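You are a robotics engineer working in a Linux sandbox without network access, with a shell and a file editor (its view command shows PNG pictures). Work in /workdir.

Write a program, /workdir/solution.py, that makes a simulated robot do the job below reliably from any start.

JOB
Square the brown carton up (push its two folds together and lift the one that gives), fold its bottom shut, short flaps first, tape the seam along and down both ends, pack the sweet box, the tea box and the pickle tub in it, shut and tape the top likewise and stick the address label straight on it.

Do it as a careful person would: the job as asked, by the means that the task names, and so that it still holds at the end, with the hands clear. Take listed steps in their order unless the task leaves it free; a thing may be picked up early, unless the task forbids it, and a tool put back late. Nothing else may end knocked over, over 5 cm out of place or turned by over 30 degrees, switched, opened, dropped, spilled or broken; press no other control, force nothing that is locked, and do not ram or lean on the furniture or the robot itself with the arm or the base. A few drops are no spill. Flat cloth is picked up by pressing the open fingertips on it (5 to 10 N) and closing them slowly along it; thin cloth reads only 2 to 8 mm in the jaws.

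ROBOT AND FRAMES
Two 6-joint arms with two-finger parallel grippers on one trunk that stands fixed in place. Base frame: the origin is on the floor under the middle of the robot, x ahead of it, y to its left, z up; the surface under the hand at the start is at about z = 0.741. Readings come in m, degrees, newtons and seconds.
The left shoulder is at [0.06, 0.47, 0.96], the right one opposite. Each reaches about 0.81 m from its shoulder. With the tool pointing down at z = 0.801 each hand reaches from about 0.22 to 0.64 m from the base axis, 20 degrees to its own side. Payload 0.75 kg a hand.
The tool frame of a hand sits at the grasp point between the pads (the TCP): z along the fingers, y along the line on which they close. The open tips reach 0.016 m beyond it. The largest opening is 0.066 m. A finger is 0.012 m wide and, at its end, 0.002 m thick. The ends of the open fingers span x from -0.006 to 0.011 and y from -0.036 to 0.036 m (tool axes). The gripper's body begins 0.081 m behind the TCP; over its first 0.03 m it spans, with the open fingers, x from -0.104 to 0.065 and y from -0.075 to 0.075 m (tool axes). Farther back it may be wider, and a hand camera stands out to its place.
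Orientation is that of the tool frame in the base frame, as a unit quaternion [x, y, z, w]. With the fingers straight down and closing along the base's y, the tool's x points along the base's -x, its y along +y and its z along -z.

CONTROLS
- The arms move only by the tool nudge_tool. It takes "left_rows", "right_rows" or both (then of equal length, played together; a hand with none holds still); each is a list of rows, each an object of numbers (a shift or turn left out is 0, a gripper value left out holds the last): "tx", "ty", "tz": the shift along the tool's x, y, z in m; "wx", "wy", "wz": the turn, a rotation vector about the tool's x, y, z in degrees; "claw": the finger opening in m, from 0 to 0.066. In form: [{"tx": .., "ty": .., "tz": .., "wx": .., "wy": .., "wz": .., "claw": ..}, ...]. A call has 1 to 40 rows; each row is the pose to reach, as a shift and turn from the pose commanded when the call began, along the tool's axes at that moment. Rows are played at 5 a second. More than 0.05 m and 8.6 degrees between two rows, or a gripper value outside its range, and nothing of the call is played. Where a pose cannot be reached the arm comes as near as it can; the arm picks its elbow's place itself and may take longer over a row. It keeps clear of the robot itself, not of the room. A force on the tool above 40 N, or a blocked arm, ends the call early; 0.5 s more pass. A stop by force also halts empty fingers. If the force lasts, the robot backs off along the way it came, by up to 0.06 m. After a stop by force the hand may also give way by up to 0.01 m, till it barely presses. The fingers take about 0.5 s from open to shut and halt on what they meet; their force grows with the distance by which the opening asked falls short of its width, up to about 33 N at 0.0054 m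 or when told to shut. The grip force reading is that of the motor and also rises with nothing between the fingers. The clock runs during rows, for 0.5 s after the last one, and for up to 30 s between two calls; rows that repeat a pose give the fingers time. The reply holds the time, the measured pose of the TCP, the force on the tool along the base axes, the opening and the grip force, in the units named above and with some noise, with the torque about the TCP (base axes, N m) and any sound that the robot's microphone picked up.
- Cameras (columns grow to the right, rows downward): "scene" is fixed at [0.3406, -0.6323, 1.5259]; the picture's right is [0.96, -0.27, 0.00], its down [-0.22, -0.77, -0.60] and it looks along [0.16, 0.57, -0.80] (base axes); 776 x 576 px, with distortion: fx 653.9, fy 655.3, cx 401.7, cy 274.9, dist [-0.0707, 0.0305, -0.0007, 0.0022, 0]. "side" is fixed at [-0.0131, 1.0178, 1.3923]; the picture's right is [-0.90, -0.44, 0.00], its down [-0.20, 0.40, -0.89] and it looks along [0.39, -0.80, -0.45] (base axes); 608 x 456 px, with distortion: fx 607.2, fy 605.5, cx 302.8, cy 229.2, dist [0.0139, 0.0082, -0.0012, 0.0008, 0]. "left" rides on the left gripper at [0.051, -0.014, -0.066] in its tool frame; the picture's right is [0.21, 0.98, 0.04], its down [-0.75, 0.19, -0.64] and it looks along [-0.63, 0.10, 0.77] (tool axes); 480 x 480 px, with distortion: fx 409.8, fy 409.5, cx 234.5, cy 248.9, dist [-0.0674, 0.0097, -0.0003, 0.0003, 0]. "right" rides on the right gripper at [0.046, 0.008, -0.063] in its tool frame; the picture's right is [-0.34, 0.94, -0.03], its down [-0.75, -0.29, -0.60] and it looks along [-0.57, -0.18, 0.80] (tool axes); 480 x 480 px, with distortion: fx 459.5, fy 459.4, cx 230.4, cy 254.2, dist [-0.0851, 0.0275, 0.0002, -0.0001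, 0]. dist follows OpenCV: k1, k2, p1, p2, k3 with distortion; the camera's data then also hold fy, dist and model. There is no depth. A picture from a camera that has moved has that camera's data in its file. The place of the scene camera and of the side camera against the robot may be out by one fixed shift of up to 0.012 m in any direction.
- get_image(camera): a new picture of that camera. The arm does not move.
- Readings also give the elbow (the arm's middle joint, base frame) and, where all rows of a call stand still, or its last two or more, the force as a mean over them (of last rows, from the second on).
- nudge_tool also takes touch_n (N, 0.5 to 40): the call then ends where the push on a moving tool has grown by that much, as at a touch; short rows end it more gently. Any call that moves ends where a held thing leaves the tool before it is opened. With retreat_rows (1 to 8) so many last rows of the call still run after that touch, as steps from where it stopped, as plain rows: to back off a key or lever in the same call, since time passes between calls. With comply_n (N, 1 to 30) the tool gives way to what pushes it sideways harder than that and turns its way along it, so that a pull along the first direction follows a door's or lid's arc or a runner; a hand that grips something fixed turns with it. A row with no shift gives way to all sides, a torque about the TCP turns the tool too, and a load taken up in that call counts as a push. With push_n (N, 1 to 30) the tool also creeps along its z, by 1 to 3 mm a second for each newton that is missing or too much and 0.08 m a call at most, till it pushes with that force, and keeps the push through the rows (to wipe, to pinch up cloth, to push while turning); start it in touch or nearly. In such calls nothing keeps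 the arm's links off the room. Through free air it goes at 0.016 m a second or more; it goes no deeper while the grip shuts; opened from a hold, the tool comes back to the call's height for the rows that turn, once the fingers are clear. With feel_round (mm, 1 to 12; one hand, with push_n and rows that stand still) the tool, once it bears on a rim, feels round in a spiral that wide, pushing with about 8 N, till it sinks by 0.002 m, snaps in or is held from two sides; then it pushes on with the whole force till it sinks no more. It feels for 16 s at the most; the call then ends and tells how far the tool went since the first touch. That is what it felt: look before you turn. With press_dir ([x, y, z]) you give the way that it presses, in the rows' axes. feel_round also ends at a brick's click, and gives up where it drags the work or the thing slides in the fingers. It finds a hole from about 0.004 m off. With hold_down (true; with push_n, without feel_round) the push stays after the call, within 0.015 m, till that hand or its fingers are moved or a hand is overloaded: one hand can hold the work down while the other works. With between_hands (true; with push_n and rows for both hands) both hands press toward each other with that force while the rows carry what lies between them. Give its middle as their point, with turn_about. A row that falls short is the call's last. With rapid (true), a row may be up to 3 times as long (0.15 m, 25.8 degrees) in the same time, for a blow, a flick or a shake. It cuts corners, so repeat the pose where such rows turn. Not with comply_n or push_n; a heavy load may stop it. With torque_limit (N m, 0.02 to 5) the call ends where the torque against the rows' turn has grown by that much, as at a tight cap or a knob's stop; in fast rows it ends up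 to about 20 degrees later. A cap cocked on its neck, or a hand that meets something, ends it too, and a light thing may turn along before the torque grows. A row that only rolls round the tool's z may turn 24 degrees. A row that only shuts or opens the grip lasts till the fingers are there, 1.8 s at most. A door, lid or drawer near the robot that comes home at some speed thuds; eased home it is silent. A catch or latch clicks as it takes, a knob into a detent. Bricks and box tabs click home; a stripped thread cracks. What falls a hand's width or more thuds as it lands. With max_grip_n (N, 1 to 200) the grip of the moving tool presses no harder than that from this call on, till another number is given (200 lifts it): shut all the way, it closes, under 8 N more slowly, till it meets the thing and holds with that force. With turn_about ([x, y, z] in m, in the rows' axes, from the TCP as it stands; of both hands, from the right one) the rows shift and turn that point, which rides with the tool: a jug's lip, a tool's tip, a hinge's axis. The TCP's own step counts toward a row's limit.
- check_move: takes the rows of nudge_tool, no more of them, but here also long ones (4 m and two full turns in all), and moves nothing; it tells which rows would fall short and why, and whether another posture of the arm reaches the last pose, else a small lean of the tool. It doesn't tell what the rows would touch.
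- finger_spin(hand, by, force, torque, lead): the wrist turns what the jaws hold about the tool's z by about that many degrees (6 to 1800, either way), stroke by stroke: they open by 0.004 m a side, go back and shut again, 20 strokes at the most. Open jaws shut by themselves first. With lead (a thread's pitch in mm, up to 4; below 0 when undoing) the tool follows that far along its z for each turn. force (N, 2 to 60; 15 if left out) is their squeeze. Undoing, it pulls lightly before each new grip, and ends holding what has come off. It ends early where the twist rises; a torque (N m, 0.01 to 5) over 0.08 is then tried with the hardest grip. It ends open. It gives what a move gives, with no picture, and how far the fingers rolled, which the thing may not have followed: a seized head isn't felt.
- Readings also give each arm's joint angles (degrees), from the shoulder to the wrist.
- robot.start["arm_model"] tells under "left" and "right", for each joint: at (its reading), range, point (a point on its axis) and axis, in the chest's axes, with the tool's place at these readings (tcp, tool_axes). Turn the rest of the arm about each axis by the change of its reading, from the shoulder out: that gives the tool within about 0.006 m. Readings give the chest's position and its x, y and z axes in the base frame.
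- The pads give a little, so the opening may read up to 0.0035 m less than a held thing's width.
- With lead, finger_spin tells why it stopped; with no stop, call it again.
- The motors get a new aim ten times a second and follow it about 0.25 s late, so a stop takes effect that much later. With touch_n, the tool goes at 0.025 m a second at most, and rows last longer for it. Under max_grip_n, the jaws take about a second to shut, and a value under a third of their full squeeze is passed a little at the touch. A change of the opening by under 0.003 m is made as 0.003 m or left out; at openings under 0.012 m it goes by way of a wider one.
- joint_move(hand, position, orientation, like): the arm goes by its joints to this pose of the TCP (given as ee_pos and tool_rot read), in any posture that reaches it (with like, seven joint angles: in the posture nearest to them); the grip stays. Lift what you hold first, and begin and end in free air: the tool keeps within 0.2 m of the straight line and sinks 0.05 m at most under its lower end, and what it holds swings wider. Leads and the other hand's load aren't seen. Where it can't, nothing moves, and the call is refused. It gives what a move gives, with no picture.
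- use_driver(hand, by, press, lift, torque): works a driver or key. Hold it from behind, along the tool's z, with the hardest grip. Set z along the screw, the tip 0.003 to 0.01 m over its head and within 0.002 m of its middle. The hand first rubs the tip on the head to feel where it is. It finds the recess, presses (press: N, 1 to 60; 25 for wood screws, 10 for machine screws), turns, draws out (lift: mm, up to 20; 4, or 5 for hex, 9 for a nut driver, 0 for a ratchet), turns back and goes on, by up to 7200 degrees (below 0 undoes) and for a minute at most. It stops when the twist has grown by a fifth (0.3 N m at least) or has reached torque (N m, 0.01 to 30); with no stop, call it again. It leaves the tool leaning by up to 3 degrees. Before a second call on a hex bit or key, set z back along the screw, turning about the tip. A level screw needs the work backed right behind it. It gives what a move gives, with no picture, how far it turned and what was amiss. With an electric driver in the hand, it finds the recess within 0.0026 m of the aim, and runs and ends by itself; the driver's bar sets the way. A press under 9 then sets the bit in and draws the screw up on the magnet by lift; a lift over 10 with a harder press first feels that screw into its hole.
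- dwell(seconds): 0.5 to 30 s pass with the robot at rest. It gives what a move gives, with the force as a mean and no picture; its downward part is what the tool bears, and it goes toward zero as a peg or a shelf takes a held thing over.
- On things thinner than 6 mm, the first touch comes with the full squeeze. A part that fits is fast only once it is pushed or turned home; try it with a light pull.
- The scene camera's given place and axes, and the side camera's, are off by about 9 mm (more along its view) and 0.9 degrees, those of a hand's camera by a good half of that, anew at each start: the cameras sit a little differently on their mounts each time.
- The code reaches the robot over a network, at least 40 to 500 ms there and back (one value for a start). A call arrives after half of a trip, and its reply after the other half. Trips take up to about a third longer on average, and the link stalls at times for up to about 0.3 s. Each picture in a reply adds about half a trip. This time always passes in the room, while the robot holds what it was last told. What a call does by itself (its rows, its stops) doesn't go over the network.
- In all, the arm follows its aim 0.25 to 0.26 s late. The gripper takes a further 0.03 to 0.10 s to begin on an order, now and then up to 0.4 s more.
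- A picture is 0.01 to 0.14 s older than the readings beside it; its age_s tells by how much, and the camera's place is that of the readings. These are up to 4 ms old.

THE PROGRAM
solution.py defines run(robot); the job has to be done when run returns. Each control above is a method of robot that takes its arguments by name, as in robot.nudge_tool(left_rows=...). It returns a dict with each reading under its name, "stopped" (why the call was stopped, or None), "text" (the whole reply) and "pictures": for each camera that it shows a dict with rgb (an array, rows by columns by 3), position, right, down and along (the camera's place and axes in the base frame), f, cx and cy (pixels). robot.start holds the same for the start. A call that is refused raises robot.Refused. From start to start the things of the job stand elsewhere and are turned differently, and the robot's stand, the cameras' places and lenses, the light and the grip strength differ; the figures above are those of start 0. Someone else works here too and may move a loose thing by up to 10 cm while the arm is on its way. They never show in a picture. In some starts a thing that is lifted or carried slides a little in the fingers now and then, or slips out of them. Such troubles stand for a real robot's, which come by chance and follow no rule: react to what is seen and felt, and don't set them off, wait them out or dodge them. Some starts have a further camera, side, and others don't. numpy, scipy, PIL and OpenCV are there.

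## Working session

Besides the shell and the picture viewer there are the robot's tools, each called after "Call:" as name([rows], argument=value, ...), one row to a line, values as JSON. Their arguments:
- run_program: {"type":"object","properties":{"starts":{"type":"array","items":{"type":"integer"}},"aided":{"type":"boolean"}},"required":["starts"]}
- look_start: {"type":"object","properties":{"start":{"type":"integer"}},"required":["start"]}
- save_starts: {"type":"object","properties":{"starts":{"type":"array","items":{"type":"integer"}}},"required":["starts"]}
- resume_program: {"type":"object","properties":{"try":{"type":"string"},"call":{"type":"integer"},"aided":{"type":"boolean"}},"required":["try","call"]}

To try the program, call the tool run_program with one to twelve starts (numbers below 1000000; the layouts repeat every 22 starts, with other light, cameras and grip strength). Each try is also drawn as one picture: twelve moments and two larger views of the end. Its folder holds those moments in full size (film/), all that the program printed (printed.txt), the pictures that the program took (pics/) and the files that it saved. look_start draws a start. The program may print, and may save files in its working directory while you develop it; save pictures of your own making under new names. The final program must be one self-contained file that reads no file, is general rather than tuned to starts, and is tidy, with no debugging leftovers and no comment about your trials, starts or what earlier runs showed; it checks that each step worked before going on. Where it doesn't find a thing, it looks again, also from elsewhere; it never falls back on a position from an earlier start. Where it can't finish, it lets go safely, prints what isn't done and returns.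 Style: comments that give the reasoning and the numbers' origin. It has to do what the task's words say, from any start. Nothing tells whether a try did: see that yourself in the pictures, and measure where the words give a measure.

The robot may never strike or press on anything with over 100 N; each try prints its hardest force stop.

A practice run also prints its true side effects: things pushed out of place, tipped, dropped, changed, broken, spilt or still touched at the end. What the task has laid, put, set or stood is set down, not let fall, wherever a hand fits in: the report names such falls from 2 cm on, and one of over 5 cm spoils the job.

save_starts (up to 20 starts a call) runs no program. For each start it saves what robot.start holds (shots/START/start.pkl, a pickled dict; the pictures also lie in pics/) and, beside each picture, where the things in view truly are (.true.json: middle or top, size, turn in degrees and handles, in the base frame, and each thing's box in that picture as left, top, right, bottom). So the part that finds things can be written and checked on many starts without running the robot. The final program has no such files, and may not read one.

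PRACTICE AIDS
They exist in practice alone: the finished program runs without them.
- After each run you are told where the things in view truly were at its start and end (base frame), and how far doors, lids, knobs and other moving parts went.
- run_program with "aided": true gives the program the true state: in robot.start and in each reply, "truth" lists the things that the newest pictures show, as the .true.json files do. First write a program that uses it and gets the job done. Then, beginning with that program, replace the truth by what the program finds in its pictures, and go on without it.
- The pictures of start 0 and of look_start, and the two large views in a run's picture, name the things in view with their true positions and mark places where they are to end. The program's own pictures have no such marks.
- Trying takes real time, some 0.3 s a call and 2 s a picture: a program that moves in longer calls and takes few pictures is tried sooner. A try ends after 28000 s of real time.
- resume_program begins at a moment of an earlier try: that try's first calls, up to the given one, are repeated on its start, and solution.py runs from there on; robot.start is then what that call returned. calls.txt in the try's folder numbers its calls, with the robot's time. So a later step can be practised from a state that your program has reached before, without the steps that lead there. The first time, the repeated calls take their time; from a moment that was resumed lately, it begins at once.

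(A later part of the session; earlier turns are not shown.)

Call:
run_program(starts=[300,301,302,303,304,305,306,307,308,309,310,311])

```text
start 300: the program ran to its end; ended at 996 s after 600 calls; force stops 0; side effects: none; picture: runs/093_start300/film.png
truly, at the start (base frame, m): brown carton middle [0.468, -0.073, 0.74], turned -71.0 degrees; sweet box middle [0.409, 0.272, 0.756], turned -59.0 degrees; brown carton inside top [0.426, -0.087, 0.817], turned -71.0 degrees; tea box middle [0.335, 0.145, 0.758], turned 60.0 degrees; pickle tub middle [0.299, -0.058, 0.761], turned -98.0 degrees; address label middle [0.572, 0.173, 0.813], turned -74.0 degrees; brown carton left bottom flap middle [0.378, -0.071, 0.746], turned to 0.0 degrees (shut 90.0, open 0.0); brown carton front bottom flap middle [0.384, -0.101, 0.74], turned to 0.0 degrees (shut 90.0, open 0.0); brown carton left wall middle [0.459, -0.044, 0.746], turned to 2.0 degrees (shut 90.0, open 0.0); brown carton back bottom flap middle [0.432, -0.243, 0.749], turned to 0.0 degrees (shut 90.0, open 0.0); brown carton right bottom flap middle [0.445, -0.27, 0.743], turned to -0.0 degrees (shut 90.0, open 0.0); brown carton back wall middle [0.516, -0.215, 0.749], turned to 178.0 degrees (shut 90.0, open 0.0); brown carton left top flap middle [0.539, -0.017, 0.746], turned to 0.0 degrees (shut 90.0, open 0.0); brown carton front top flap middle [0.552, -0.045, 0.74], turned to 0.0 degrees (shut 90.0, open 0.0); brown carton right wall middle [0.525, -0.244, 0.743], turned to 2.0 degrees (shut 90.0, open 0.0); label feeder middle [0.597, 0.181, 0.776], turned -74.0 degrees
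truly, at the end (base frame, m): brown carton middle [0.367, -0.112, 0.791], turned 154.0 degrees; sweet box middle [0.455, -0.082, 0.763], turned -109.0 degrees; brown carton inside top [0.4, -0.043, 0.746], turned 154.0 degrees; tea box middle [0.325, -0.035, 0.765], turned 65.0 degrees; pickle tub middle [0.384, -0.076, 0.764], turned 10.0 degrees; address label middle [0.416, -0.015, 0.843], turned -115.0 degrees; roti cloth middle [0.438, 0.481, 0.757], its own corners [[0.44, 0.525, 0.739], [0.471, 0.463, 0.739], [0.381, 0.408, 0.741], [0.395, 0.524, 0.769]], 17% lying open
truly, parts that move: brown carton left bottom flap turns from 90 (shut) to 0 (open) degrees: 0 at the start, -0.4 to 116.3 on the way, 89.7 at the end; brown carton front bottom flap turns from 90 (shut) to 0 (open) degrees: 0 at the start, -1.2 to 90.4 on the way, 90 at the end; brown carton left wall turns from 90 (shut) to 0 (open) degrees: 2 at the start, 2 to 135 on the way, 88.5 at the end; brown carton back bottom flap turns from 90 (shut) to 0 (open) degrees: 0 at the start, -24.5 to 91 on the way, 90 at the end; brown carton right bottom flap turns from 90 (shut) to 0 (open) degrees: -0 at the start, -0 to 104 on the way, 89.7 at the end; brown carton back wall turns from 90 (shut) to 0 (open) degrees: 178 at the start, 45 to 178 on the way, 91.5 at the end; brown carton left top flap turns from 90 (shut) to 0 (open) degrees: 0 at the start, -1.5 to 105.2 on the way, 90 at the end; brown carton front top flap turns from 90 (shut) to 0 (open) degrees: 0 at the start, -89 to 90.4 on the way, 90.2 at the end
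The carton is packed, taped and labelled.

start 301: the program ran to its end; ended at 1029 s after 630 calls; force stops 0; side effects: none; picture: runs/093_start301/film.png
truly, at the start (base frame, m): brown carton middle [0.351, -0.146, 0.735], turned -84.0 degrees; sweet box middle [0.375, 0.042, 0.752], turned -143.0 degrees; brown carton inside top [0.307, -0.15, 0.811], turned -84.0 degrees; tea box middle [0.327, 0.159, 0.754], turned -35.0 degrees; pickle tub middle [0.533, 0.236, 0.754], turned 150.0 degrees; address label middle [0.486, 0.125, 0.808], turned -105.0 degrees; brown carton back wall middle [0.367, -0.295, 0.744], turned to 178.0 degrees (shut 90.0, open 0.0); brown carton left wall middle [0.348, -0.116, 0.741], turned to 2.0 degrees (shut 90.0, open 0.0); brown carton back top flap middle [0.455, -0.286, 0.744], turned to 0.0 degrees (shut 90.0, open 0.0); brown carton back bottom flap middle [0.278, -0.304, 0.744], turned to 0.0 degrees (shut 90.0, open 0.0); brown carton right wall middle [0.37, -0.325, 0.737], turned to 2.0 degrees (shut 90.0, open 0.0); brown carton front top flap middle [0.44, -0.136, 0.735], turned to 0.0 degrees (shut 90.0, open 0.0); brown carton front bottom flap middle [0.263, -0.155, 0.735], turned to 0.0 degrees (shut 90.0, open 0.0); brown carton left top flap middle [0.433, -0.107, 0.741], turned to 0.0 degrees (shut 90.0, open 0.0); brown carton left bottom flap middle [0.264, -0.124, 0.741], turned to 0.0 degrees (shut 90.0, open 0.0); brown carton right top flap middle [0.454, -0.316, 0.737], turned to -0.0 degrees (shut 90.0, open 0.0)
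truly, at the end (base frame, m): brown carton middle [0.361, -0.115, 0.785], turned 153.0 degrees; sweet box middle [0.447, -0.094, 0.759], turned -114.0 degrees; brown carton inside top [0.395, -0.046, 0.741], turned 153.0 degrees; tea box middle [0.321, -0.027, 0.761], turned 62.0 degrees; pickle tub middle [0.38, -0.071, 0.757], turned 157.0 degrees; address label middle [0.407, -0.015, 0.838], turned -116.0 degrees; red tape gun middle [0.437, -0.47, 0.762], turned 28.0 degrees
truly, parts that move: brown carton back wall turns from 90 (shut) to 0 (open) degrees: 178 at the start, 45 to 178 on the way, 92.6 at the end; brown carton left wall turns from 90 (shut) to 0 (open) degrees: 2 at the start, 2 to 135 on the way, 87.4 at the end; brown carton back top flap turns from 90 (shut) to 0 (open) degrees: 0 at the start, -88 to 90.4 on the way, 90.3 at the end; brown carton back bottom flap turns from 90 (shut) to 0 (open) degrees: 0 at the start, -20.8 to 90.7 on the way, 90 at the end; brown carton right wall turns from 90 (shut) to 0 (open) degrees: 2 at the start, 2 to 135 on the way, 87.4 at the end; brown carton front top flap turns from 90 (shut) to 0 (open) degrees: 0 at the start, -86.7 to 90.4 on the way, 90.2 at the end; brown carton front bottom flap turns from 90 (shut) to 0 (open) degrees: 0 at the start, -1.9 to 90.4 on the way, 90 at the end; brown carton left top flap turns from 90 (shut) to 0 (open) degrees: 0 at the start, -1.5 to 98.7 on the way, 90 at the end
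The carton is packed, taped and labelled.

start 302: the program ran to its end; ended at 1171 s after 705 calls; force stops 0; side effects: none; picture: runs/093_start302/film.png
truly, at the start (base frame, m): brown carton middle [0.504, -0.144, 0.734], turned -103.0 degrees; sweet box middle [0.345, 0.173, 0.75], turned -94.0 degrees; brown carton inside top [0.461, -0.134, 0.811], turned -103.0 degrees; tea box middle [0.336, 0.026, 0.752], turned -63.0 degrees; pickle tub middle [0.407, 0.035, 0.752], turned 170.0 degrees; address label middle [0.514, 0.153, 0.808], turned -80.0 degrees; brown carton front bottom flap middle [0.418, -0.124, 0.734], turned to 0.0 degrees (shut 90.0, open 0.0); brown carton back bottom flap middle [0.384, -0.27, 0.743], turned to 0.0 degrees (shut 90.0, open 0.0); brown carton left bottom flap middle [0.428, -0.095, 0.741], turned to 0.0 degrees (shut 90.0, open 0.0); brown carton right bottom flap middle [0.381, -0.3, 0.737], turned to -0.0 degrees (shut 90.0, open 0.0); brown carton back wall middle [0.471, -0.29, 0.743], turned to 178.0 degrees (shut 90.0, open 0.0); brown carton left wall middle [0.511, -0.114, 0.741], turned to 2.0 degrees (shut 90.0, open 0.0); brown carton right wall middle [0.464, -0.319, 0.737], turned to 2.0 degrees (shut 90.0, open 0.0); brown carton left top flap middle [0.594, -0.133, 0.741], turned to 0.0 degrees (shut 90.0, open 0.0); brown carton front top flap middle [0.591, -0.164, 0.734], turned to 0.0 degrees (shut 90.0, open 0.0); brown carton back top flap middle [0.557, -0.31, 0.743], turned to 0.0 degrees (shut 90.0, open 0.0)
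truly, at the end (base frame, m): brown carton middle [0.371, -0.113, 0.785], turned 155.0 degrees; sweet box middle [0.458, -0.082, 0.757], turned -114.0 degrees; tea box middle [0.33, -0.028, 0.759], turned -118.0 degrees; pickle tub middle [0.386, -0.078, 0.756], turned -71.0 degrees; address label middle [0.416, -0.015, 0.837], turned -114.0 degrees; roti cloth middle [0.373, 0.451, 0.751], its own corners [[0.369, 0.494, 0.733], [0.408, 0.437, 0.733], [0.328, 0.37, 0.735], [0.324, 0.487, 0.763]], 17% lying open
truly, parts that move: brown carton front bottom flap turns from 90 (shut) to 0 (open) degrees: 0 at the start, -1.7 to 90.4 on the way, 90 at the end; brown carton back bottom flap turns from 90 (shut) to 0 (open) degrees: 0 at the start, -13.6 to 90.4 on the way, 90 at the end; brown carton left bottom flap turns from 90 (shut) to 0 (open) degrees: 0 at the start, -0.5 to 116.4 on the way, 89.7 at the end; brown carton right bottom flap turns from 90 (shut) to 0 (open) degrees: -0 at the start, -0 to 109.2 on the way, 89.7 at the end; brown carton back wall turns from 90 (shut) to 0 (open) degrees: 178 at the start, 45 to 178 on the way, 91.5 at the end; brown carton left wall turns from 90 (shut) to 0 (open) degrees: 2 at the start, 2 to 135 on the way, 88.5 at the end; brown carton right wall turns from 90 (shut) to 0 (open) degrees: 2 at the start, 2 to 135 on the way, 88.5 at the end; brown carton left top flap turns from 90 (shut) to 0 (open) degrees: 0 at the start, -1.4 to 106.3 on the way, 90 at the end
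The carton is packed, taped and labelled.

start 303: the program ran to its end; ended at 970 s after 592 calls; force stops 0; side effects: none; picture: runs/093_start303/film.png
truly, at the start (base frame, m): brown carton middle [0.452, -0.067, 0.74], turned -89.0 degrees; sweet box middle [0.442, 0.296, 0.755], turned -154.0 degrees; brown carton inside top [0.407, -0.068, 0.816], turned -89.0 degrees; tea box middle [0.465, 0.159, 0.757], turned -175.0 degrees; pickle tub middle [0.319, 0.185, 0.761], turned -138.0 degrees; address label middle [0.585, 0.188, 0.813], turned -82.0 degrees; brown carton left bottom flap middle [0.367, -0.038, 0.746], turned to 0.0 degrees (shut 90.0, open 0.0); brown carton front bottom flap middle [0.363, -0.069, 0.74], turned to 0.0 degrees (shut 90.0, open 0.0); brown carton back bottom flap middle [0.365, -0.218, 0.749], turned to 0.0 degrees (shut 90.0, open 0.0); brown carton left wall middle [0.452, -0.037, 0.746], turned to 2.0 degrees (shut 90.0, open 0.0); brown carton right bottom flap middle [0.369, -0.248, 0.742], turned to -0.0 degrees (shut 90.0, open 0.0); brown carton back wall middle [0.454, -0.217, 0.749], turned to 178.0 degrees (shut 90.0, open 0.0); brown carton right wall middle [0.454, -0.248, 0.742], turned to 2.0 degrees (shut 90.0, open 0.0); brown carton left top flap middle [0.537, -0.036, 0.746], turned to 0.0 degrees (shut 90.0, open 0.0); brown carton front top flap middle [0.541, -0.066, 0.74], turned to 0.0 degrees (shut 90.0, open 0.0); label feeder middle [0.611, 0.192, 0.775], turned -82.0 degrees
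truly, at the end (base frame, m): brown carton middle [0.379, -0.115, 0.79], turned 154.0 degrees; sweet box middle [0.468, -0.079, 0.762], turned -114.0 degrees; brown carton inside top [0.413, -0.046, 0.746], turned 154.0 degrees; tea box middle [0.336, -0.045, 0.764], turned 67.0 degrees; pickle tub middle [0.395, -0.078, 0.764], turned -34.0 degrees; address label middle [0.427, -0.018, 0.843], turned -115.0 degrees
truly, parts that move: brown carton left bottom flap turns from 90 (shut) to 0 (open) degrees: 0 at the start, -1 to 115.8 on the way, 89.7 at the end; brown carton front bottom flap turns from 90 (shut) to 0 (open) degrees: 0 at the start, -1 to 90.4 on the way, 90 at the end; brown carton back bottom flap turns from 90 (shut) to 0 (open) degrees: 0 at the start, -23.9 to 90.4 on the way, 90 at the end; brown carton left wall turns from 90 (shut) to 0 (open) degrees: 2 at the start, 2 to 135 on the way, 88 at the end; brown carton right bottom flap turns from 90 (shut) to 0 (open) degrees: -0 at the start, -0 to 103 on the way, 89.7 at the end; brown carton back wall turns from 90 (shut) to 0 (open) degrees: 178 at the start, 45 to 178 on the way, 92 at the end; brown carton right wall turns from 90 (shut) to 0 (open) degrees: 2 at the start, 2 to 135 on the way, 88 at the end; brown carton left top flap turns from 90 (shut) to 0 (open) degrees: 0 at the start, -1.4 to 103.9 on the way, 90 at the end
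The carton is packed, taped and labelled.

start 304: the program ran to its end; ended at 913 s after 564 calls; force stops 0; side effects: none; picture: runs/093_start304/film.png
truly, at the start (base frame, m): brown carton middle [0.46, -0.062, 0.735], turned -84.0 degrees; sweet box middle [0.465, 0.119, 0.751], turned 128.0 degrees; brown carton inside top [0.416, -0.067, 0.812], turned -84.0 degrees; tea box middle [0.392, 0.31, 0.753], turned -70.0 degrees; pickle tub middle [0.324, 0.171, 0.755], turned -152.0 degrees; address label middle [0.587, 0.162, 0.809], turned -79.0 degrees; brown carton left bottom flap middle [0.372, -0.041, 0.742], turned to 0.0 degrees (shut 90.0, open 0.0); brown carton front bottom flap middle [0.372, -0.071, 0.735], turned to 0.0 degrees (shut 90.0, open 0.0); brown carton left wall middle [0.457, -0.032, 0.742], turned to 2.0 degrees (shut 90.0, open 0.0); brown carton back bottom flap middle [0.387, -0.22, 0.744], turned to 0.0 degrees (shut 90.0, open 0.0); brown carton back wall middle [0.475, -0.211, 0.744], turned to 178.0 degrees (shut 90.0, open 0.0); brown carton left top flap middle [0.541, -0.024, 0.742], turned to 0.0 degrees (shut 90.0, open 0.0); brown carton right bottom flap middle [0.394, -0.25, 0.738], turned to -0.0 degrees (shut 90.0, open 0.0); brown carton front top flap middle [0.548, -0.053, 0.735], turned to 0.0 degrees (shut 90.0, open 0.0); brown carton back top flap middle [0.563, -0.202, 0.744], turned to 0.0 degrees (shut 90.0, open 0.0); label feeder middle [0.612, 0.167, 0.771], turned -79.0 degrees
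truly, at the end (base frame, m): brown carton middle [0.392, -0.11, 0.786], turned -176.0 degrees; sweet box middle [0.444, -0.044, 0.759], turned -86.0 degrees; brown carton inside top [0.386, -0.034, 0.741], turned -176.0 degrees; tea box middle [0.328, -0.064, 0.761], turned 95.0 degrees; pickle tub middle [0.643, 0.338, 0.755], turned -131.0 degrees; address label middle [0.587, 0.162, 0.809], turned -79.0 degrees; red tape gun middle [0.448, -0.411, 0.762], turned 58.0 degrees; brown carton front top flap middle [0.394, -0.136, 0.864], turned to -43.8 degrees (shut 90.0, open 0.0)
truly, parts that move: brown carton left bottom flap turns from 90 (shut) to 0 (open) degrees: 0 at the start, -0.7 to 116.4 on the way, 89.8 at the end; brown carton front bottom flap turns from 90 (shut) to 0 (open) degrees: 0 at the start, -1.1 to 90.4 on the way, 90.1 at the end; brown carton left wall turns from 90 (shut) to 0 (open) degrees: 2 at the start, 2 to 135 on the way, 87.8 at the end; brown carton back bottom flap turns from 90 (shut) to 0 (open) degrees: 0 at the start, -23.9 to 90.8 on the way, 90.1 at the end; brown carton back wall turns from 90 (shut) to 0 (open) degrees: 178 at the start, 45 to 178 on the way, 92.2 at the end; brown carton left top flap turns from 90 (shut) to 0 (open) degrees: 0 at the start, -1.4 to 0 on the way, -1.3 at the end; brown carton right bottom flap turns from 90 (shut) to 0 (open) degrees: -0 at the start, -0.1 to 101.9 on the way, 89.8 at the end; brown carton front top flap turns from 90 (shut) to 0 (open) degrees: 0 at the start, -87.5 to 2.3 on the way, -43.8 at the end
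Trouble with packing the pickle tub: the pickle tub has caught on something
Trouble with packing the pickle tub: the pickle tub has caught on something
Trouble with packing the pickle tub: the pickle tub has caught on something
Trouble with packing the pickle tub: the pickle tub has caught on something
Not done: packing the pickle tub, setting it in place again, shutting the top, taping the top, sticking the label on

start 305: the program ran to its end; ended at 1376 s after 786 calls; force stops 0; side effects: none; picture: runs/093_start305/film.png
truly, at the start (base frame, m): brown carton middle [0.456, -0.063, 0.734], turned -60.0 degrees; sweet box middle [0.429, 0.203, 0.752], turned 83.0 degrees; brown carton inside top [0.417, -0.085, 0.811], turned -60.0 degrees; tea box middle [0.333, 0.299, 0.754], turned 93.0 degrees; pickle tub middle [0.31, 0.132, 0.755], turned -151.0 degrees; address label middle [0.572, 0.173, 0.808], turned -80.0 degrees; brown carton left bottom flap middle [0.367, -0.079, 0.741], turned to 0.0 degrees (shut 90.0, open 0.0); brown carton front bottom flap middle [0.379, -0.107, 0.734], turned to 0.0 degrees (shut 90.0, open 0.0); brown carton left wall middle [0.44, -0.037, 0.741], turned to 2.0 degrees (shut 90.0, open 0.0); brown carton back bottom flap middle [0.453, -0.237, 0.743], turned to 0.0 degrees (shut 90.0, open 0.0); brown carton right bottom flap middle [0.472, -0.261, 0.737], turned to -0.0 degrees (shut 90.0, open 0.0); brown carton back wall middle [0.53, -0.193, 0.743], turned to 178.0 degrees (shut 90.0, open 0.0); brown carton left top flap middle [0.514, 0.006, 0.741], turned to 0.0 degrees (shut 90.0, open 0.0); brown carton right wall middle [0.546, -0.219, 0.737], turned to 2.0 degrees (shut 90.0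, open 0.0); label feeder middle [0.598, 0.177, 0.77], turned -80.0 degrees; brown carton front top flap middle [0.532, -0.018, 0.734], turned to 0.0 degrees (shut 90.0, open 0.0)
truly, at the end (base frame, m): brown carton middle [0.391, -0.105, 0.785], turned 154.0 degrees; sweet box middle [0.48, -0.083, 0.759], turned 65.0 degrees; brown carton inside top [0.424, -0.036, 0.74], turned 154.0 degrees; tea box middle [0.348, -0.03, 0.761], turned 64.0 degrees; pickle tub middle [0.413, -0.06, 0.758], turned -152.0 degrees; address label middle [0.438, -0.008, 0.837], turned -115.0 degrees; roti cloth middle [0.426, 0.519, 0.751], its own corners [[0.424, 0.563, 0.733], [0.46, 0.503, 0.733], [0.376, 0.441, 0.735], [0.379, 0.558, 0.763]], 17% lying open
truly, parts that move: brown carton left bottom flap turns from 90 (shut) to 0 (open) degrees: 0 at the start, 0 to 116.5 on the way, 89.7 at the end; brown carton front bottom flap turns from 90 (shut) to 0 (open) degrees: 0 at the start, -1.4 to 90.4 on the way, 90 at the end; brown carton left wall turns from 90 (shut) to 0 (open) degrees: 2 at the start, 2 to 135 on the way, 88.8 at the end; brown carton back bottom flap turns from 90 (shut) to 0 (open) degrees: 0 at the start, -15.6 to 90.9 on the way, 90 at the end; brown carton right bottom flap turns from 90 (shut) to 0 (open) degrees: -0 at the start, -0 to 102.8 on the way, 89.7 at the end; brown carton back wall turns from 90 (shut) to 0 (open) degrees: 178 at the start, 45 to 178 on the way, 91.2 at the end; brown carton left top flap turns from 90 (shut) to 0 (open) degrees: 0 at the start, -1.4 to 104.2 on the way, 90 at the end; brown carton right wall turns from 90 (shut) to 0 (open) degrees: 2 at the start, 2 to 135 on the way, 88.8 at the end
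Trouble with spreading its top flaps: the long flaps do not stay spread
Trouble with spreading its top flaps: the long flaps do not stay spread
Trouble with spreading its top flaps: the long flaps do not stay spread
The carton is packed, taped and labelled.

start 306: the program ran to its end; ended at 355 s after 215 calls; force stops 4, the hardest at 55 N; side effects: none; picture: runs/093_start306/film.png
truly, at the start (base frame, m): brown carton middle [0.361, -0.283, 0.733], turned -121.0 degrees; sweet box middle [0.32, -0.027, 0.748], turned 55.0 degrees; brown carton inside top [0.323, -0.26, 0.809], turned -121.0 degrees; tea box middle [0.398, -0.07, 0.75], turned -12.0 degrees; pickle tub middle [0.434, 0.127, 0.751], turned -97.0 degrees; address label middle [0.55, -0.024, 0.806], turned -84.0 degrees; label feeder middle [0.575, -0.021, 0.768], turned -84.0 degrees; brown carton back top flap middle [0.359, -0.457, 0.742], turned to 0.0 degrees (shut 90.0, open 0.0); brown carton right top flap middle [0.34, -0.481, 0.735], turned to -0.0 degrees (shut 90.0, open 0.0); brown carton back wall middle [0.283, -0.411, 0.742], turned to 178.0 degrees (shut 90.0, open 0.0); brown carton front top flap middle [0.437, -0.329, 0.733], turned to 0.0 degrees (shut 90.0, open 0.0); brown carton right wall middle [0.268, -0.437, 0.735], turned to 2.0 degrees (shut 90.0, open 0.0); brown carton left bottom flap middle [0.304, -0.213, 0.739], turned to 0.0 degrees (shut 90.0, open 0.0); brown carton left top flap middle [0.449, -0.301, 0.739], turned to 0.0 degrees (shut 90.0, open 0.0); brown carton left wall middle [0.376, -0.257, 0.739], turned to 2.0 degrees (shut 90.0, open 0.0); brown carton back bottom flap middle [0.207, -0.365, 0.742], turned to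 0.0 degrees (shut 90.0, open 0.0)
truly, at the end (base frame, m): brown carton middle [0.363, -0.247, 0.733], turned -118.0 degrees; sweet box middle [0.577, 0.137, 0.748], turned -32.0 degrees; brown carton inside top [0.323, -0.227, 0.809], turned -118.0 degrees; tea box middle [0.342, 0.363, 0.75], turned -164.0 degrees; pickle tub middle [0.434, 0.127, 0.751], turned -97.0 degrees; address label middle [0.55, -0.024, 0.806], turned -84.0 degrees; brown carton back wall middle [0.292, -0.38, 0.742], turned to 178.0 degrees (shut 90.0, open 0.0); brown carton back top flap middle [0.371, -0.422, 0.741], turned to 0.4 degrees (shut 90.0, open 0.0); brown carton right wall middle [0.278, -0.407, 0.735], turned to 2.0 degrees (shut 90.0, open 0.0); brown carton right top flap middle [0.353, -0.446, 0.735], turned to -0.0 degrees (shut 90.0, open 0.0); brown carton back bottom flap middle [0.214, -0.338, 0.742], turned to 0.0 degrees (shut 90.0, open 0.0); brown carton right bottom flap middle [0.203, -0.367, 0.735], turned to 0.0 degrees (shut 90.0, open 0.0)
truly, parts that move: brown carton back top flap turns from 90 (shut) to 0 (open) degrees: 0 at the start, 0 to 0.6 on the way, 0.4 at the end; brown carton right top flap turns from 90 (shut) to 0 (open) degrees: -0 at the start, -0.1 to -0 on the way, -0 at the end; brown carton back wall turns from 90 (shut) to 0 (open) degrees: 178 at the start, 178 to 178 on the way, 178 at the end; brown carton front top flap turns from 90 (shut) to 0 (open) degrees: 0 at the start, 0 to 0 on the way, 0 at the end; brown carton right wall turns from 90 (shut) to 0 (open) degrees: 2 at the start, 2 to 2 on the way, 2 at the end; brown carton left bottom flap turns from 90 (shut) to 0 (open) degrees: 0 at the start, 0 to 0.6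 on the way, 0.5 at the end; brown carton left top flap turns from 90 (shut) to 0 (open) degrees: 0 at the start, 0 to 0 on the way, 0 at the end; brown carton left wall turns from 90 (shut) to 0 (open) degrees: 2 at the start, 2 to 2 on the way, 2 at the end
Trouble with opening the carton: a move was stopped: stopped in row 2 (right hand): the force on the tool passed its limit at 46 N (the readings are from after the stop); the commanded pose is now the measured one
Trouble with opening the carton: a move was stopped: stopped in row 3 (right hand): the force on the tool passed its limit at 42 N (the readings are from after the stop); the commanded pose is now the measured one
Trouble with opening the carton: a move was stopped: stopped in row 2 (right hand): the force on the tool passed its limit at 52 N (the readings are from after the stop); the commanded pose is now the measured one
Trouble with opening the carton: a move was stopped: stopped in row 2 (right hand): the force on the tool passed its limit at 55 N (the readings are from after the stop); the commanded pose is now the measured one
Not done: opening the carton, squaring it up, setting it in place, shutting the bottom, taping the bottom, seeing that there is still room, turning the carton over, spreading its top flaps, packing the sweet box, packing the tea box, packing the pickle tub, setting it in place again, shutting the top, taping the top, sticking the label on

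start 307: the program ran to its end; ended at 1091 s after 705 calls; force stops 0; side effects: none; picture: runs/093_start307/film.png
truly, at the start (base frame, m): brown carton middle [0.412, -0.101, 0.74], turned -104.0 degrees; sweet box middle [0.361, 0.136, 0.755], turned 71.0 degrees; brown carton inside top [0.368, -0.09, 0.817], turned -104.0 degrees; tea box middle [0.436, 0.068, 0.757], turned -66.0 degrees; pickle tub middle [0.507, 0.195, 0.759], turned 113.0 degrees; address label middle [0.586, 0.118, 0.813], turned -104.0 degrees; brown carton left bottom flap middle [0.337, -0.05, 0.747], turned to 0.0 degrees (shut 90.0, open 0.0); brown carton front bottom flap middle [0.326, -0.079, 0.74], turned to 0.0 degrees (shut 90.0, open 0.0); brown carton left wall middle [0.419, -0.071, 0.747], turned to 2.0 degrees (shut 90.0, open 0.0); brown carton back bottom flap middle [0.288, -0.224, 0.749], turned to 0.0 degrees (shut 90.0, open 0.0); brown carton back wall middle [0.374, -0.246, 0.749], turned to 178.0 degrees (shut 90.0, open 0.0); brown carton left top flap middle [0.501, -0.093, 0.747], turned to 0.0 degrees (shut 90.0, open 0.0); brown carton right bottom flap middle [0.284, -0.254, 0.743], turned to -0.0 degrees (shut 90.0, open 0.0); brown carton front top flap middle [0.498, -0.123, 0.74], turned to 0.0 degrees (shut 90.0, open 0.0); brown carton back top flap middle [0.46, -0.268, 0.749], turned to 0.0 degrees (shut 90.0, open 0.0); label feeder middle [0.612, 0.111, 0.776], turned -104.0 degrees
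truly, at the end (base frame, m): brown carton middle [0.37, -0.11, 0.791], turned 155.0 degrees; sweet box middle [0.457, -0.078, 0.762], turned 66.0 degrees; brown carton inside top [0.402, -0.04, 0.746], turned 155.0 degrees; tea box middle [0.321, -0.037, 0.764], turned -114.0 degrees; pickle tub middle [0.386, -0.078, 0.762], turned 67.0 degrees; address label middle [0.418, -0.011, 0.843], turned -113.0 degrees; red tape gun middle [0.361, -0.479, 0.767], turned 14.0 degrees
truly, parts that move: brown carton left bottom flap turns from 90 (shut) to 0 (open) degrees: 0 at the start, -0.5 to 116.3 on the way, 89.7 at the end; brown carton front bottom flap turns from 90 (shut) to 0 (open) degrees: 0 at the start, -0.9 to 90.4 on the way, 90 at the end; brown carton left wall turns from 90 (shut) to 0 (open) degrees: 2 at the start, 2 to 135 on the way, 89.3 at the end; brown carton back bottom flap turns from 90 (shut) to 0 (open) degrees: 0 at the start, -23.8 to 90.9 on the way, 90 at the end; brown carton back wall turns from 90 (shut) to 0 (open) degrees: 178 at the start, 45 to 178 on the way, 90.7 at the end; brown carton left top flap turns from 90 (shut) to 0 (open) degrees: 0 at the start, -1.5 to 108.3 on the way, 90 at the end; brown carton right bottom flap turns from 90 (shut) to 0 (open) degrees: -0 at the start, -0 to 102.6 on the way, 89.7 at the end; brown carton front top flap turns from 90 (shut) to 0 (open) degrees: 0 at the start, -88.4 to 90.4 on the way, 90.2 at the end
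The carton is packed, taped and labelled.

start 308: the program ran to its end; ended at 1035 s after 595 calls; force stops 0; side effects: none; picture: runs/093_start308/film.png
truly, at the start (base frame, m): brown carton middle [0.477, -0.1, 0.743], turned -93.0 degrees; sweet box middle [0.367, 0.255, 0.76], turned -28.0 degrees; brown carton inside top [0.432, -0.098, 0.82], turned -93.0 degrees; tea box middle [0.37, 0.083, 0.762], turned 177.0 degrees; pickle tub middle [0.48, 0.294, 0.761], turned -135.0 degrees; address label middle [0.605, 0.148, 0.816], turned -93.0 degrees; brown carton back bottom flap middle [0.38, -0.245, 0.752], turned to 0.0 degrees (shut 90.0, open 0.0); brown carton front bottom flap middle [0.388, -0.096, 0.743], turned to 0.0 degrees (shut 90.0, open 0.0); brown carton left bottom flap middle [0.394, -0.066, 0.75], turned to 0.0 degrees (shut 90.0, open 0.0); brown carton right bottom flap middle [0.383, -0.276, 0.746], turned to -0.0 degrees (shut 90.0, open 0.0); brown carton back wall middle [0.469, -0.25, 0.752], turned to 178.0 degrees (shut 90.0, open 0.0); brown carton left wall middle [0.478, -0.07, 0.75], turned to 2.0 degrees (shut 90.0, open 0.0); brown carton right wall middle [0.467, -0.28, 0.746], turned to 2.0 degrees (shut 90.0, open 0.0); brown carton back top flap middle [0.558, -0.255, 0.752], turned to 0.0 degrees (shut 90.0, open 0.0); brown carton front top flap middle [0.566, -0.105, 0.743], turned to 0.0 degrees (shut 90.0, open 0.0); brown carton left top flap middle [0.563, -0.075, 0.75], turned to 0.0 degrees (shut 90.0, open 0.0)
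truly, at the end (base frame, m): brown carton middle [0.406, -0.106, 0.794], turned 156.0 degrees; sweet box middle [0.492, -0.079, 0.767], turned -113.0 degrees; brown carton inside top [0.436, -0.036, 0.749], turned 156.0 degrees; tea box middle [0.364, -0.029, 0.769], turned -112.0 degrees; pickle tub middle [0.427, -0.059, 0.765], turned -65.0 degrees; address label middle [0.451, -0.005, 0.846], turned -112.0 degrees; red tape gun middle [0.482, -0.497, 0.77], turned 19.0 degrees
truly, parts that move: brown carton back bottom flap turns from 90 (shut) to 0 (open) degrees: 0 at the start, -17.9 to 90.7 on the way, 90 at the end; brown carton front bottom flap turns from 90 (shut) to 0 (open) degrees: 0 at the start, -1.1 to 90.3 on the way, 90 at the end; brown carton left bottom flap turns from 90 (shut) to 0 (open) degrees: 0 at the start, -0.1 to 116.8 on the way, 89.7 at the end; brown carton right bottom flap turns from 90 (shut) to 0 (open) degrees: -0 at the start, -0 to 103 on the way, 89.7 at the end; brown carton back wall turns from 90 (shut) to 0 (open) degrees: 178 at the start, 45 to 178 on the way, 91.5 at the end; brown carton left wall turns from 90 (shut) to 0 (open) degrees: 2 at the start, 2 to 135 on the way, 88.5 at the end; brown carton right wall turns from 90 (shut) to 0 (open) degrees: 2 at the start, 2 to 135 on the way, 88.5 at the end; brown carton back top flap turns from 90 (shut) to 0 (open) degrees: 0 at the start, -88.8 to 90.7 on the way, 90.3 at the end
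The carton is packed, taped and labelled.

start 309: the program ran to its end; ended at 1084 s after 602 calls; force stops 0; side effects: none; picture: runs/093_start309/film.png
truly, at the start (base frame, m): brown carton middle [0.397, -0.095, 0.746], turned -72.0 degrees; sweet box middle [0.304, 0.261, 0.762], turned -81.0 degrees; brown carton inside top [0.354, -0.108, 0.823], turned -72.0 degrees; tea box middle [0.324, 0.076, 0.764], turned 108.0 degrees; pickle tub middle [0.422, 0.242, 0.765], turned -98.0 degrees; address label middle [0.512, 0.143, 0.82], turned -92.0 degrees; brown carton left bottom flap middle [0.307, -0.092, 0.753], turned to 0.0 degrees (shut 90.0, open 0.0); brown carton front bottom flap middle [0.312, -0.122, 0.746], turned to 0.0 degrees (shut 90.0, open 0.0); brown carton left wall middle [0.388, -0.066, 0.753], turned to 2.0 degrees (shut 90.0, open 0.0); brown carton back bottom flap middle [0.357, -0.265, 0.756], turned to 0.0 degrees (shut 90.0, open 0.0); brown carton back wall middle [0.442, -0.238, 0.756], turned to 178.0 degrees (shut 90.0, open 0.0); brown carton right bottom flap middle [0.37, -0.292, 0.749], turned to -0.0 degrees (shut 90.0, open 0.0); brown carton left top flap middle [0.469, -0.04, 0.753], turned to 0.0 degrees (shut 90.0, open 0.0); brown carton front top flap middle [0.482, -0.068, 0.746], turned to 0.0 degrees (shut 90.0, open 0.0); brown carton right wall middle [0.451, -0.267, 0.749], turned to 2.0 degrees (shut 90.0, open 0.0); brown carton back top flap middle [0.527, -0.211, 0.756], turned to 0.0 degrees (shut 90.0, open 0.0)
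truly, at the end (base frame, m): brown carton middle [0.37, -0.117, 0.797], turned 154.0 degrees; sweet box middle [0.461, -0.09, 0.769], turned -112.0 degrees; brown carton inside top [0.403, -0.048, 0.752], turned 154.0 degrees; tea box middle [0.331, -0.036, 0.771], turned 63.0 degrees; pickle tub middle [0.387, -0.083, 0.768], turned -118.0 degrees; address label middle [0.418, -0.021, 0.85], turned -115.0 degrees; roti cloth middle [0.35, 0.481, 0.763], its own corners [[0.352, 0.525, 0.745], [0.383, 0.463, 0.745], [0.294, 0.407, 0.747], [0.306, 0.524, 0.775]], 17% lying open
truly, parts that move: brown carton left bottom flap turns from 90 (shut) to 0 (open) degrees: 0 at the start, 0 to 116.3 on the way, 89.7 at the end; brown carton front bottom flap turns from 90 (shut) to 0 (open) degrees: 0 at the start, -1.3 to 90.4 on the way, 90 at the end; brown carton left wall turns from 90 (shut) to 0 (open) degrees: 2 at the start, 2 to 135 on the way, 88.4 at the end; brown carton back bottom flap turns from 90 (shut) to 0 (open) degrees: 0 at the start, -19.8 to 90.9 on the way, 90 at the end; brown carton back wall turns from 90 (shut) to 0 (open) degrees: 178 at the start, 45 to 178 on the way, 91.6 at the end; brown carton right bottom flap turns from 90 (shut) to 0 (open) degrees: -0 at the start, -0 to 101.6 on the way, 89.7 at the end; brown carton left top flap turns from 90 (shut) to 0 (open) degrees: 0 at the start, -1.4 to 103.1 on the way, 90 at the end; brown carton front top flap turns from 90 (shut) to 0 (open) degrees: 0 at the start, -86.8 to 90.4 on the way, 90.2 at the end
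The carton is packed, taped and labelled.

start 310: the program ran to its end; ended at 1000 s after 599 calls; force stops 0; side effects: none; picture: runs/093_start310/film.png
truly, at the start (base frame, m): brown carton middle [0.401, -0.193, 0.748], turned -75.0 degrees; sweet box middle [0.331, -0.009, 0.765], turned 146.0 degrees; brown carton inside top [0.358, -0.204, 0.824], turned -75.0 degrees; tea box middle [0.418, 0.049, 0.767], turned -93.0 degrees; pickle tub middle [0.377, 0.201, 0.766], turned 176.0 degrees; address label middle [0.532, 0.028, 0.821], turned -98.0 degrees; brown carton back wall middle [0.439, -0.338, 0.757], turned to 178.0 degrees (shut 90.0, open 0.0); brown carton left wall middle [0.394, -0.164, 0.754], turned to 2.0 degrees (shut 90.0, open 0.0); brown carton front bottom flap middle [0.315, -0.215, 0.748], turned to 0.0 degrees (shut 90.0, open 0.0); brown carton back bottom flap middle [0.353, -0.36, 0.757], turned to 0.0 degrees (shut 90.0, open 0.0); brown carton left bottom flap middle [0.311, -0.185, 0.754], turned to 0.0 degrees (shut 90.0, open 0.0); brown carton right wall middle [0.447, -0.367, 0.75], turned to 2.0 degrees (shut 90.0, open 0.0); brown carton right bottom flap middle [0.365, -0.388, 0.75], turned to -0.0 degrees (shut 90.0, open 0.0); brown carton left top flap middle [0.476, -0.142, 0.754], turned to 0.0 degrees (shut 90.0, open 0.0); brown carton front top flap middle [0.487, -0.17, 0.748], turned to 0.0 degrees (shut 90.0, open 0.0); brown carton back top flap middle [0.525, -0.315, 0.757], turned to 0.0 degrees (shut 90.0, open 0.0)
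truly, at the end (base frame, m): brown carton middle [0.348, -0.166, 0.798], turned 148.0 degrees; sweet box middle [0.442, -0.154, 0.772], turned 60.0 degrees; brown carton inside top [0.388, -0.101, 0.754], turned 148.0 degrees; tea box middle [0.315, -0.081, 0.774], turned -120.0 degrees; pickle tub middle [0.372, -0.134, 0.77], turned -112.0 degrees; address label middle [0.408, -0.074, 0.851], turned -121.0 degrees; roti cloth middle [0.431, 0.421, 0.765], its own corners [[0.432, 0.465, 0.747], [0.464, 0.404, 0.747], [0.376, 0.346, 0.749], [0.386, 0.463, 0.777]], 17% lying open; brown carton front top flap middle [0.368, -0.133, 0.849], turned to 90.2 degrees (shut 90.0, open 0.0)
truly, parts that move: brown carton back wall turns from 90 (shut) to 0 (open) degrees: 178 at the start, 45 to 178 on the way, 90.5 at the end; brown carton left wall turns from 90 (shut) to 0 (open) degrees: 2 at the start, 2 to 135 on the way, 89.5 at the end; brown carton front bottom flap turns from 90 (shut) to 0 (open) degrees: 0 at the start, -1.2 to 90.4 on the way, 90 at the end; brown carton back bottom flap turns from 90 (shut) to 0 (open) degrees: 0 at the start, -20.3 to 90.9 on the way, 90 at the end; brown carton left bottom flap turns from 90 (shut) to 0 (open) degrees: 0 at the start, -1 to 115.3 on the way, 89.7 at the end; brown carton right wall turns from 90 (shut) to 0 (open) degrees: 2 at the start, 2 to 135 on the way, 89.5 at the end; brown carton right bottom flap turns from 90 (shut) to 0 (open) degrees: -0 at the start, -0 to 102.2 on the way, 89.7 at the end; brown carton left top flap turns from 90 (shut) to 0 (open) degrees: 0 at the start, -1.5 to 104.4 on the way, 90 at the end
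The carton is packed, taped and labelled.

start 311: the program ran to its end; ended at 1085 s after 612 calls; force stops 0; side effects: none; picture: runs/093_start311/film.png
truly, at the start (base frame, m): brown carton middle [0.405, -0.103, 0.749], turned -92.0 degrees; sweet box middle [0.532, 0.273, 0.765], turned 119.0 degrees; brown carton inside top [0.36, -0.101, 0.825], turned -92.0 degrees; tea box middle [0.41, 0.282, 0.767], turned 162.0 degrees; pickle tub middle [0.332, 0.08, 0.769], turned -4.0 degrees; address label middle [0.646, 0.107, 0.822], turned -111.0 degrees; brown carton left bottom flap middle [0.321, -0.069, 0.755], turned to 0.0 degrees (shut 90.0, open 0.0); brown carton front bottom flap middle [0.316, -0.099, 0.749], turned to 0.0 degrees (shut 90.0, open 0.0); brown carton back bottom flap middle [0.31, -0.249, 0.758], turned to 0.0 degrees (shut 90.0, open 0.0); brown carton left wall middle [0.406, -0.072, 0.755], turned to 2.0 degrees (shut 90.0, open 0.0); brown carton back wall middle [0.399, -0.252, 0.758], turned to 178.0 degrees (shut 90.0, open 0.0); brown carton right bottom flap middle [0.313, -0.279, 0.751], turned to -0.0 degrees (shut 90.0, open 0.0); brown carton right wall middle [0.397, -0.283, 0.751], turned to 2.0 degrees (shut 90.0, open 0.0); brown carton left top flap middle [0.491, -0.076, 0.755], turned to 0.0 degrees (shut 90.0, open 0.0); brown carton front top flap middle [0.493, -0.106, 0.749], turned to 0.0 degrees (shut 90.0, open 0.0); brown carton back top flap middle [0.487, -0.256, 0.758], turned to 0.0 degrees (shut 90.0, open 0.0)
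truly, at the end (base frame, m): brown carton middle [0.372, -0.113, 0.799], turned 156.0 degrees; sweet box middle [0.463, -0.081, 0.772], turned 71.0 degrees; brown carton inside top [0.404, -0.043, 0.755], turned 156.0 degrees; tea box middle [0.327, -0.041, 0.774], turned 66.0 degrees; pickle tub middle [0.391, -0.076, 0.772], turned -10.0 degrees; address label middle [0.418, -0.014, 0.852], turned -114.0 degrees; red tape gun middle [0.438, -0.452, 0.776], turned 23.0 degrees
truly, parts that move: brown carton left bottom flap turns from 90 (shut) to 0 (open) degrees: 0 at the start, -0.3 to 116.2 on the way, 89.7 at the end; brown carton front bottom flap turns from 90 (shut) to 0 (open) degrees: 0 at the start, -1.1 to 90.4 on the way, 90 at the end; brown carton back bottom flap turns from 90 (shut) to 0 (open) degrees: 0 at the start, -24.5 to 90.9 on the way, 90 at the end; brown carton left wall turns from 90 (shut) to 0 (open) degrees: 2 at the start, 2 to 135 on the way, 89 at the end; brown carton back wall turns from 90 (shut) to 0 (open) degrees: 178 at the start, 45 to 178 on the way, 91 at the end; brown carton right bottom flap turns from 90 (shut) to 0 (open) degrees: -0 at the start, -0 to 102.6 on the way, 89.7 at the end; brown carton right wall turns from 90 (shut) to 0 (open) degrees: 2 at the start, 2 to 135 on the way, 89 at the end; brown carton left top flap turns from 90 (shut) to 0 (open) degrees: 0 at the start, -1.5 to 104.2 on the way, 90 at the end
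The carton is packed, taped and labelled.
```

```bash
cd /workdir; ls runs/093_start306 runs/093_start306/pics | head -80; tail -70 runs/093_start306/calls.txt | cut -c1-200
```

```text
runs/093_start306:
calls.txt
film
film.png
pics
printed.txt
solution.py

runs/093_start306/pics:
000_left.json
000_left.png
000_right.json
000_right.png
000_scene.json
000_scene.png
000_side.json
000_side.png
001_scene.json
001_scene.png
002_scene.json
002_scene.png
005_left.json
005_left.png
009_right.json
009_right.png
010_scene.json
010_scene.png
013_right.json
013_right.png
018_right.json
018_right.png
023_right.json
023_right.png
027_right.json
027_right.png
031_right.json
031_right.png
036_right.json
036_right.png
039_right.json
039_right.png
040_scene.json
040_scene.png
044_left.json
044_left.png
048_left.json
048_left.png
052_left.json
052_left.png
055_left.json
055_left.png
059_left.json
059_left.png
062_left.json
062_left.png
064_scene.json
064_scene.png
068_left.json
068_left.png
071_left.json
071_left.png
075_left.json
075_left.png
076_scene.json
076_scene.png
079_left.json
079_left.png
080_scene.json
080_scene.png
083_left.json
083_left.png
087_left.json
087_left.png
103_scene.json
103_scene.png
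106_left.json
106_left.png
109_left.json
109_left.png
136_scene.json
141 242.8 s get_image
142 243.1 s get_image
143 246.2 s nudge_tool
144 248.1 s joint_move
145 250.1 s nudge_tool
146 252.2 s joint_move
147 254.3 s nudge_tool
148 255.4 s nudge_tool
149 256.6 s nudge_tool
150 258.3 s nudge_tool
151 259.8 s nudge_tool
152 261.9 s nudge_tool
153 262.9 s nudge_tool
154 264.6 s nudge_tool
155 266.1 s nudge_tool
156 268.2 s nudge_tool
157 270.8 s joint_move
158 272.6 s joint_move
159 274.4 s nudge_tool
160 276.8 s joint_move
161 277.9 s dwell
162 278.1 s get_image
163 280.0 s nudge_tool
164 281.6 s joint_move
165 282.8 s dwell
166 282.9 s get_image
167 283.2 s get_image
168 286.4 s nudge_tool
169 288.3 s joint_move
170 290.2 s nudge_tool
171 292.3 s joint_move
172 294.4 s nudge_tool
173 295.4 s nudge_tool
174 296.6 s nudge_tool
175 298.2 s nudge_tool
176 299.7 s nudge_tool
177 301.8 s nudge_tool
178 302.9 s nudge_tool
179 304.6 s nudge_tool
180 306.1 s nudge_tool
181 308.2 s nudge_tool
182 310.8 s joint_move
183 312.7 s joint_move
184 314.4 s nudge_tool
185 316.8 s joint_move
186 318.0 s dwell
187 318.1 s get_image
188 320.0 s nudge_tool
189 321.6 s joint_move
190 322.8 s dwell
191 323.0 s get_image
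192 323.2 s get_image
193 326.3 s nudge_tool
194 328.2 s joint_move
195 330.2 s nudge_tool
196 332.2 s joint_move
197 334.3 s nudge_tool
198 335.4 s nudge_tool
199 336.5 s nudge_tool
200 338.2 s nudge_tool
201 339.8 s nudge_tool
202 341.9 s nudge_tool
203 342.9 s nudge_tool
204 344.7 s nudge_tool
205 346.2 s nudge_tool
206 348.3 s nudge_tool
207 350.8 s joint_move
208 352.7 s joint_move
209 353.6 s joint_move
210 354.5 s joint_move
```

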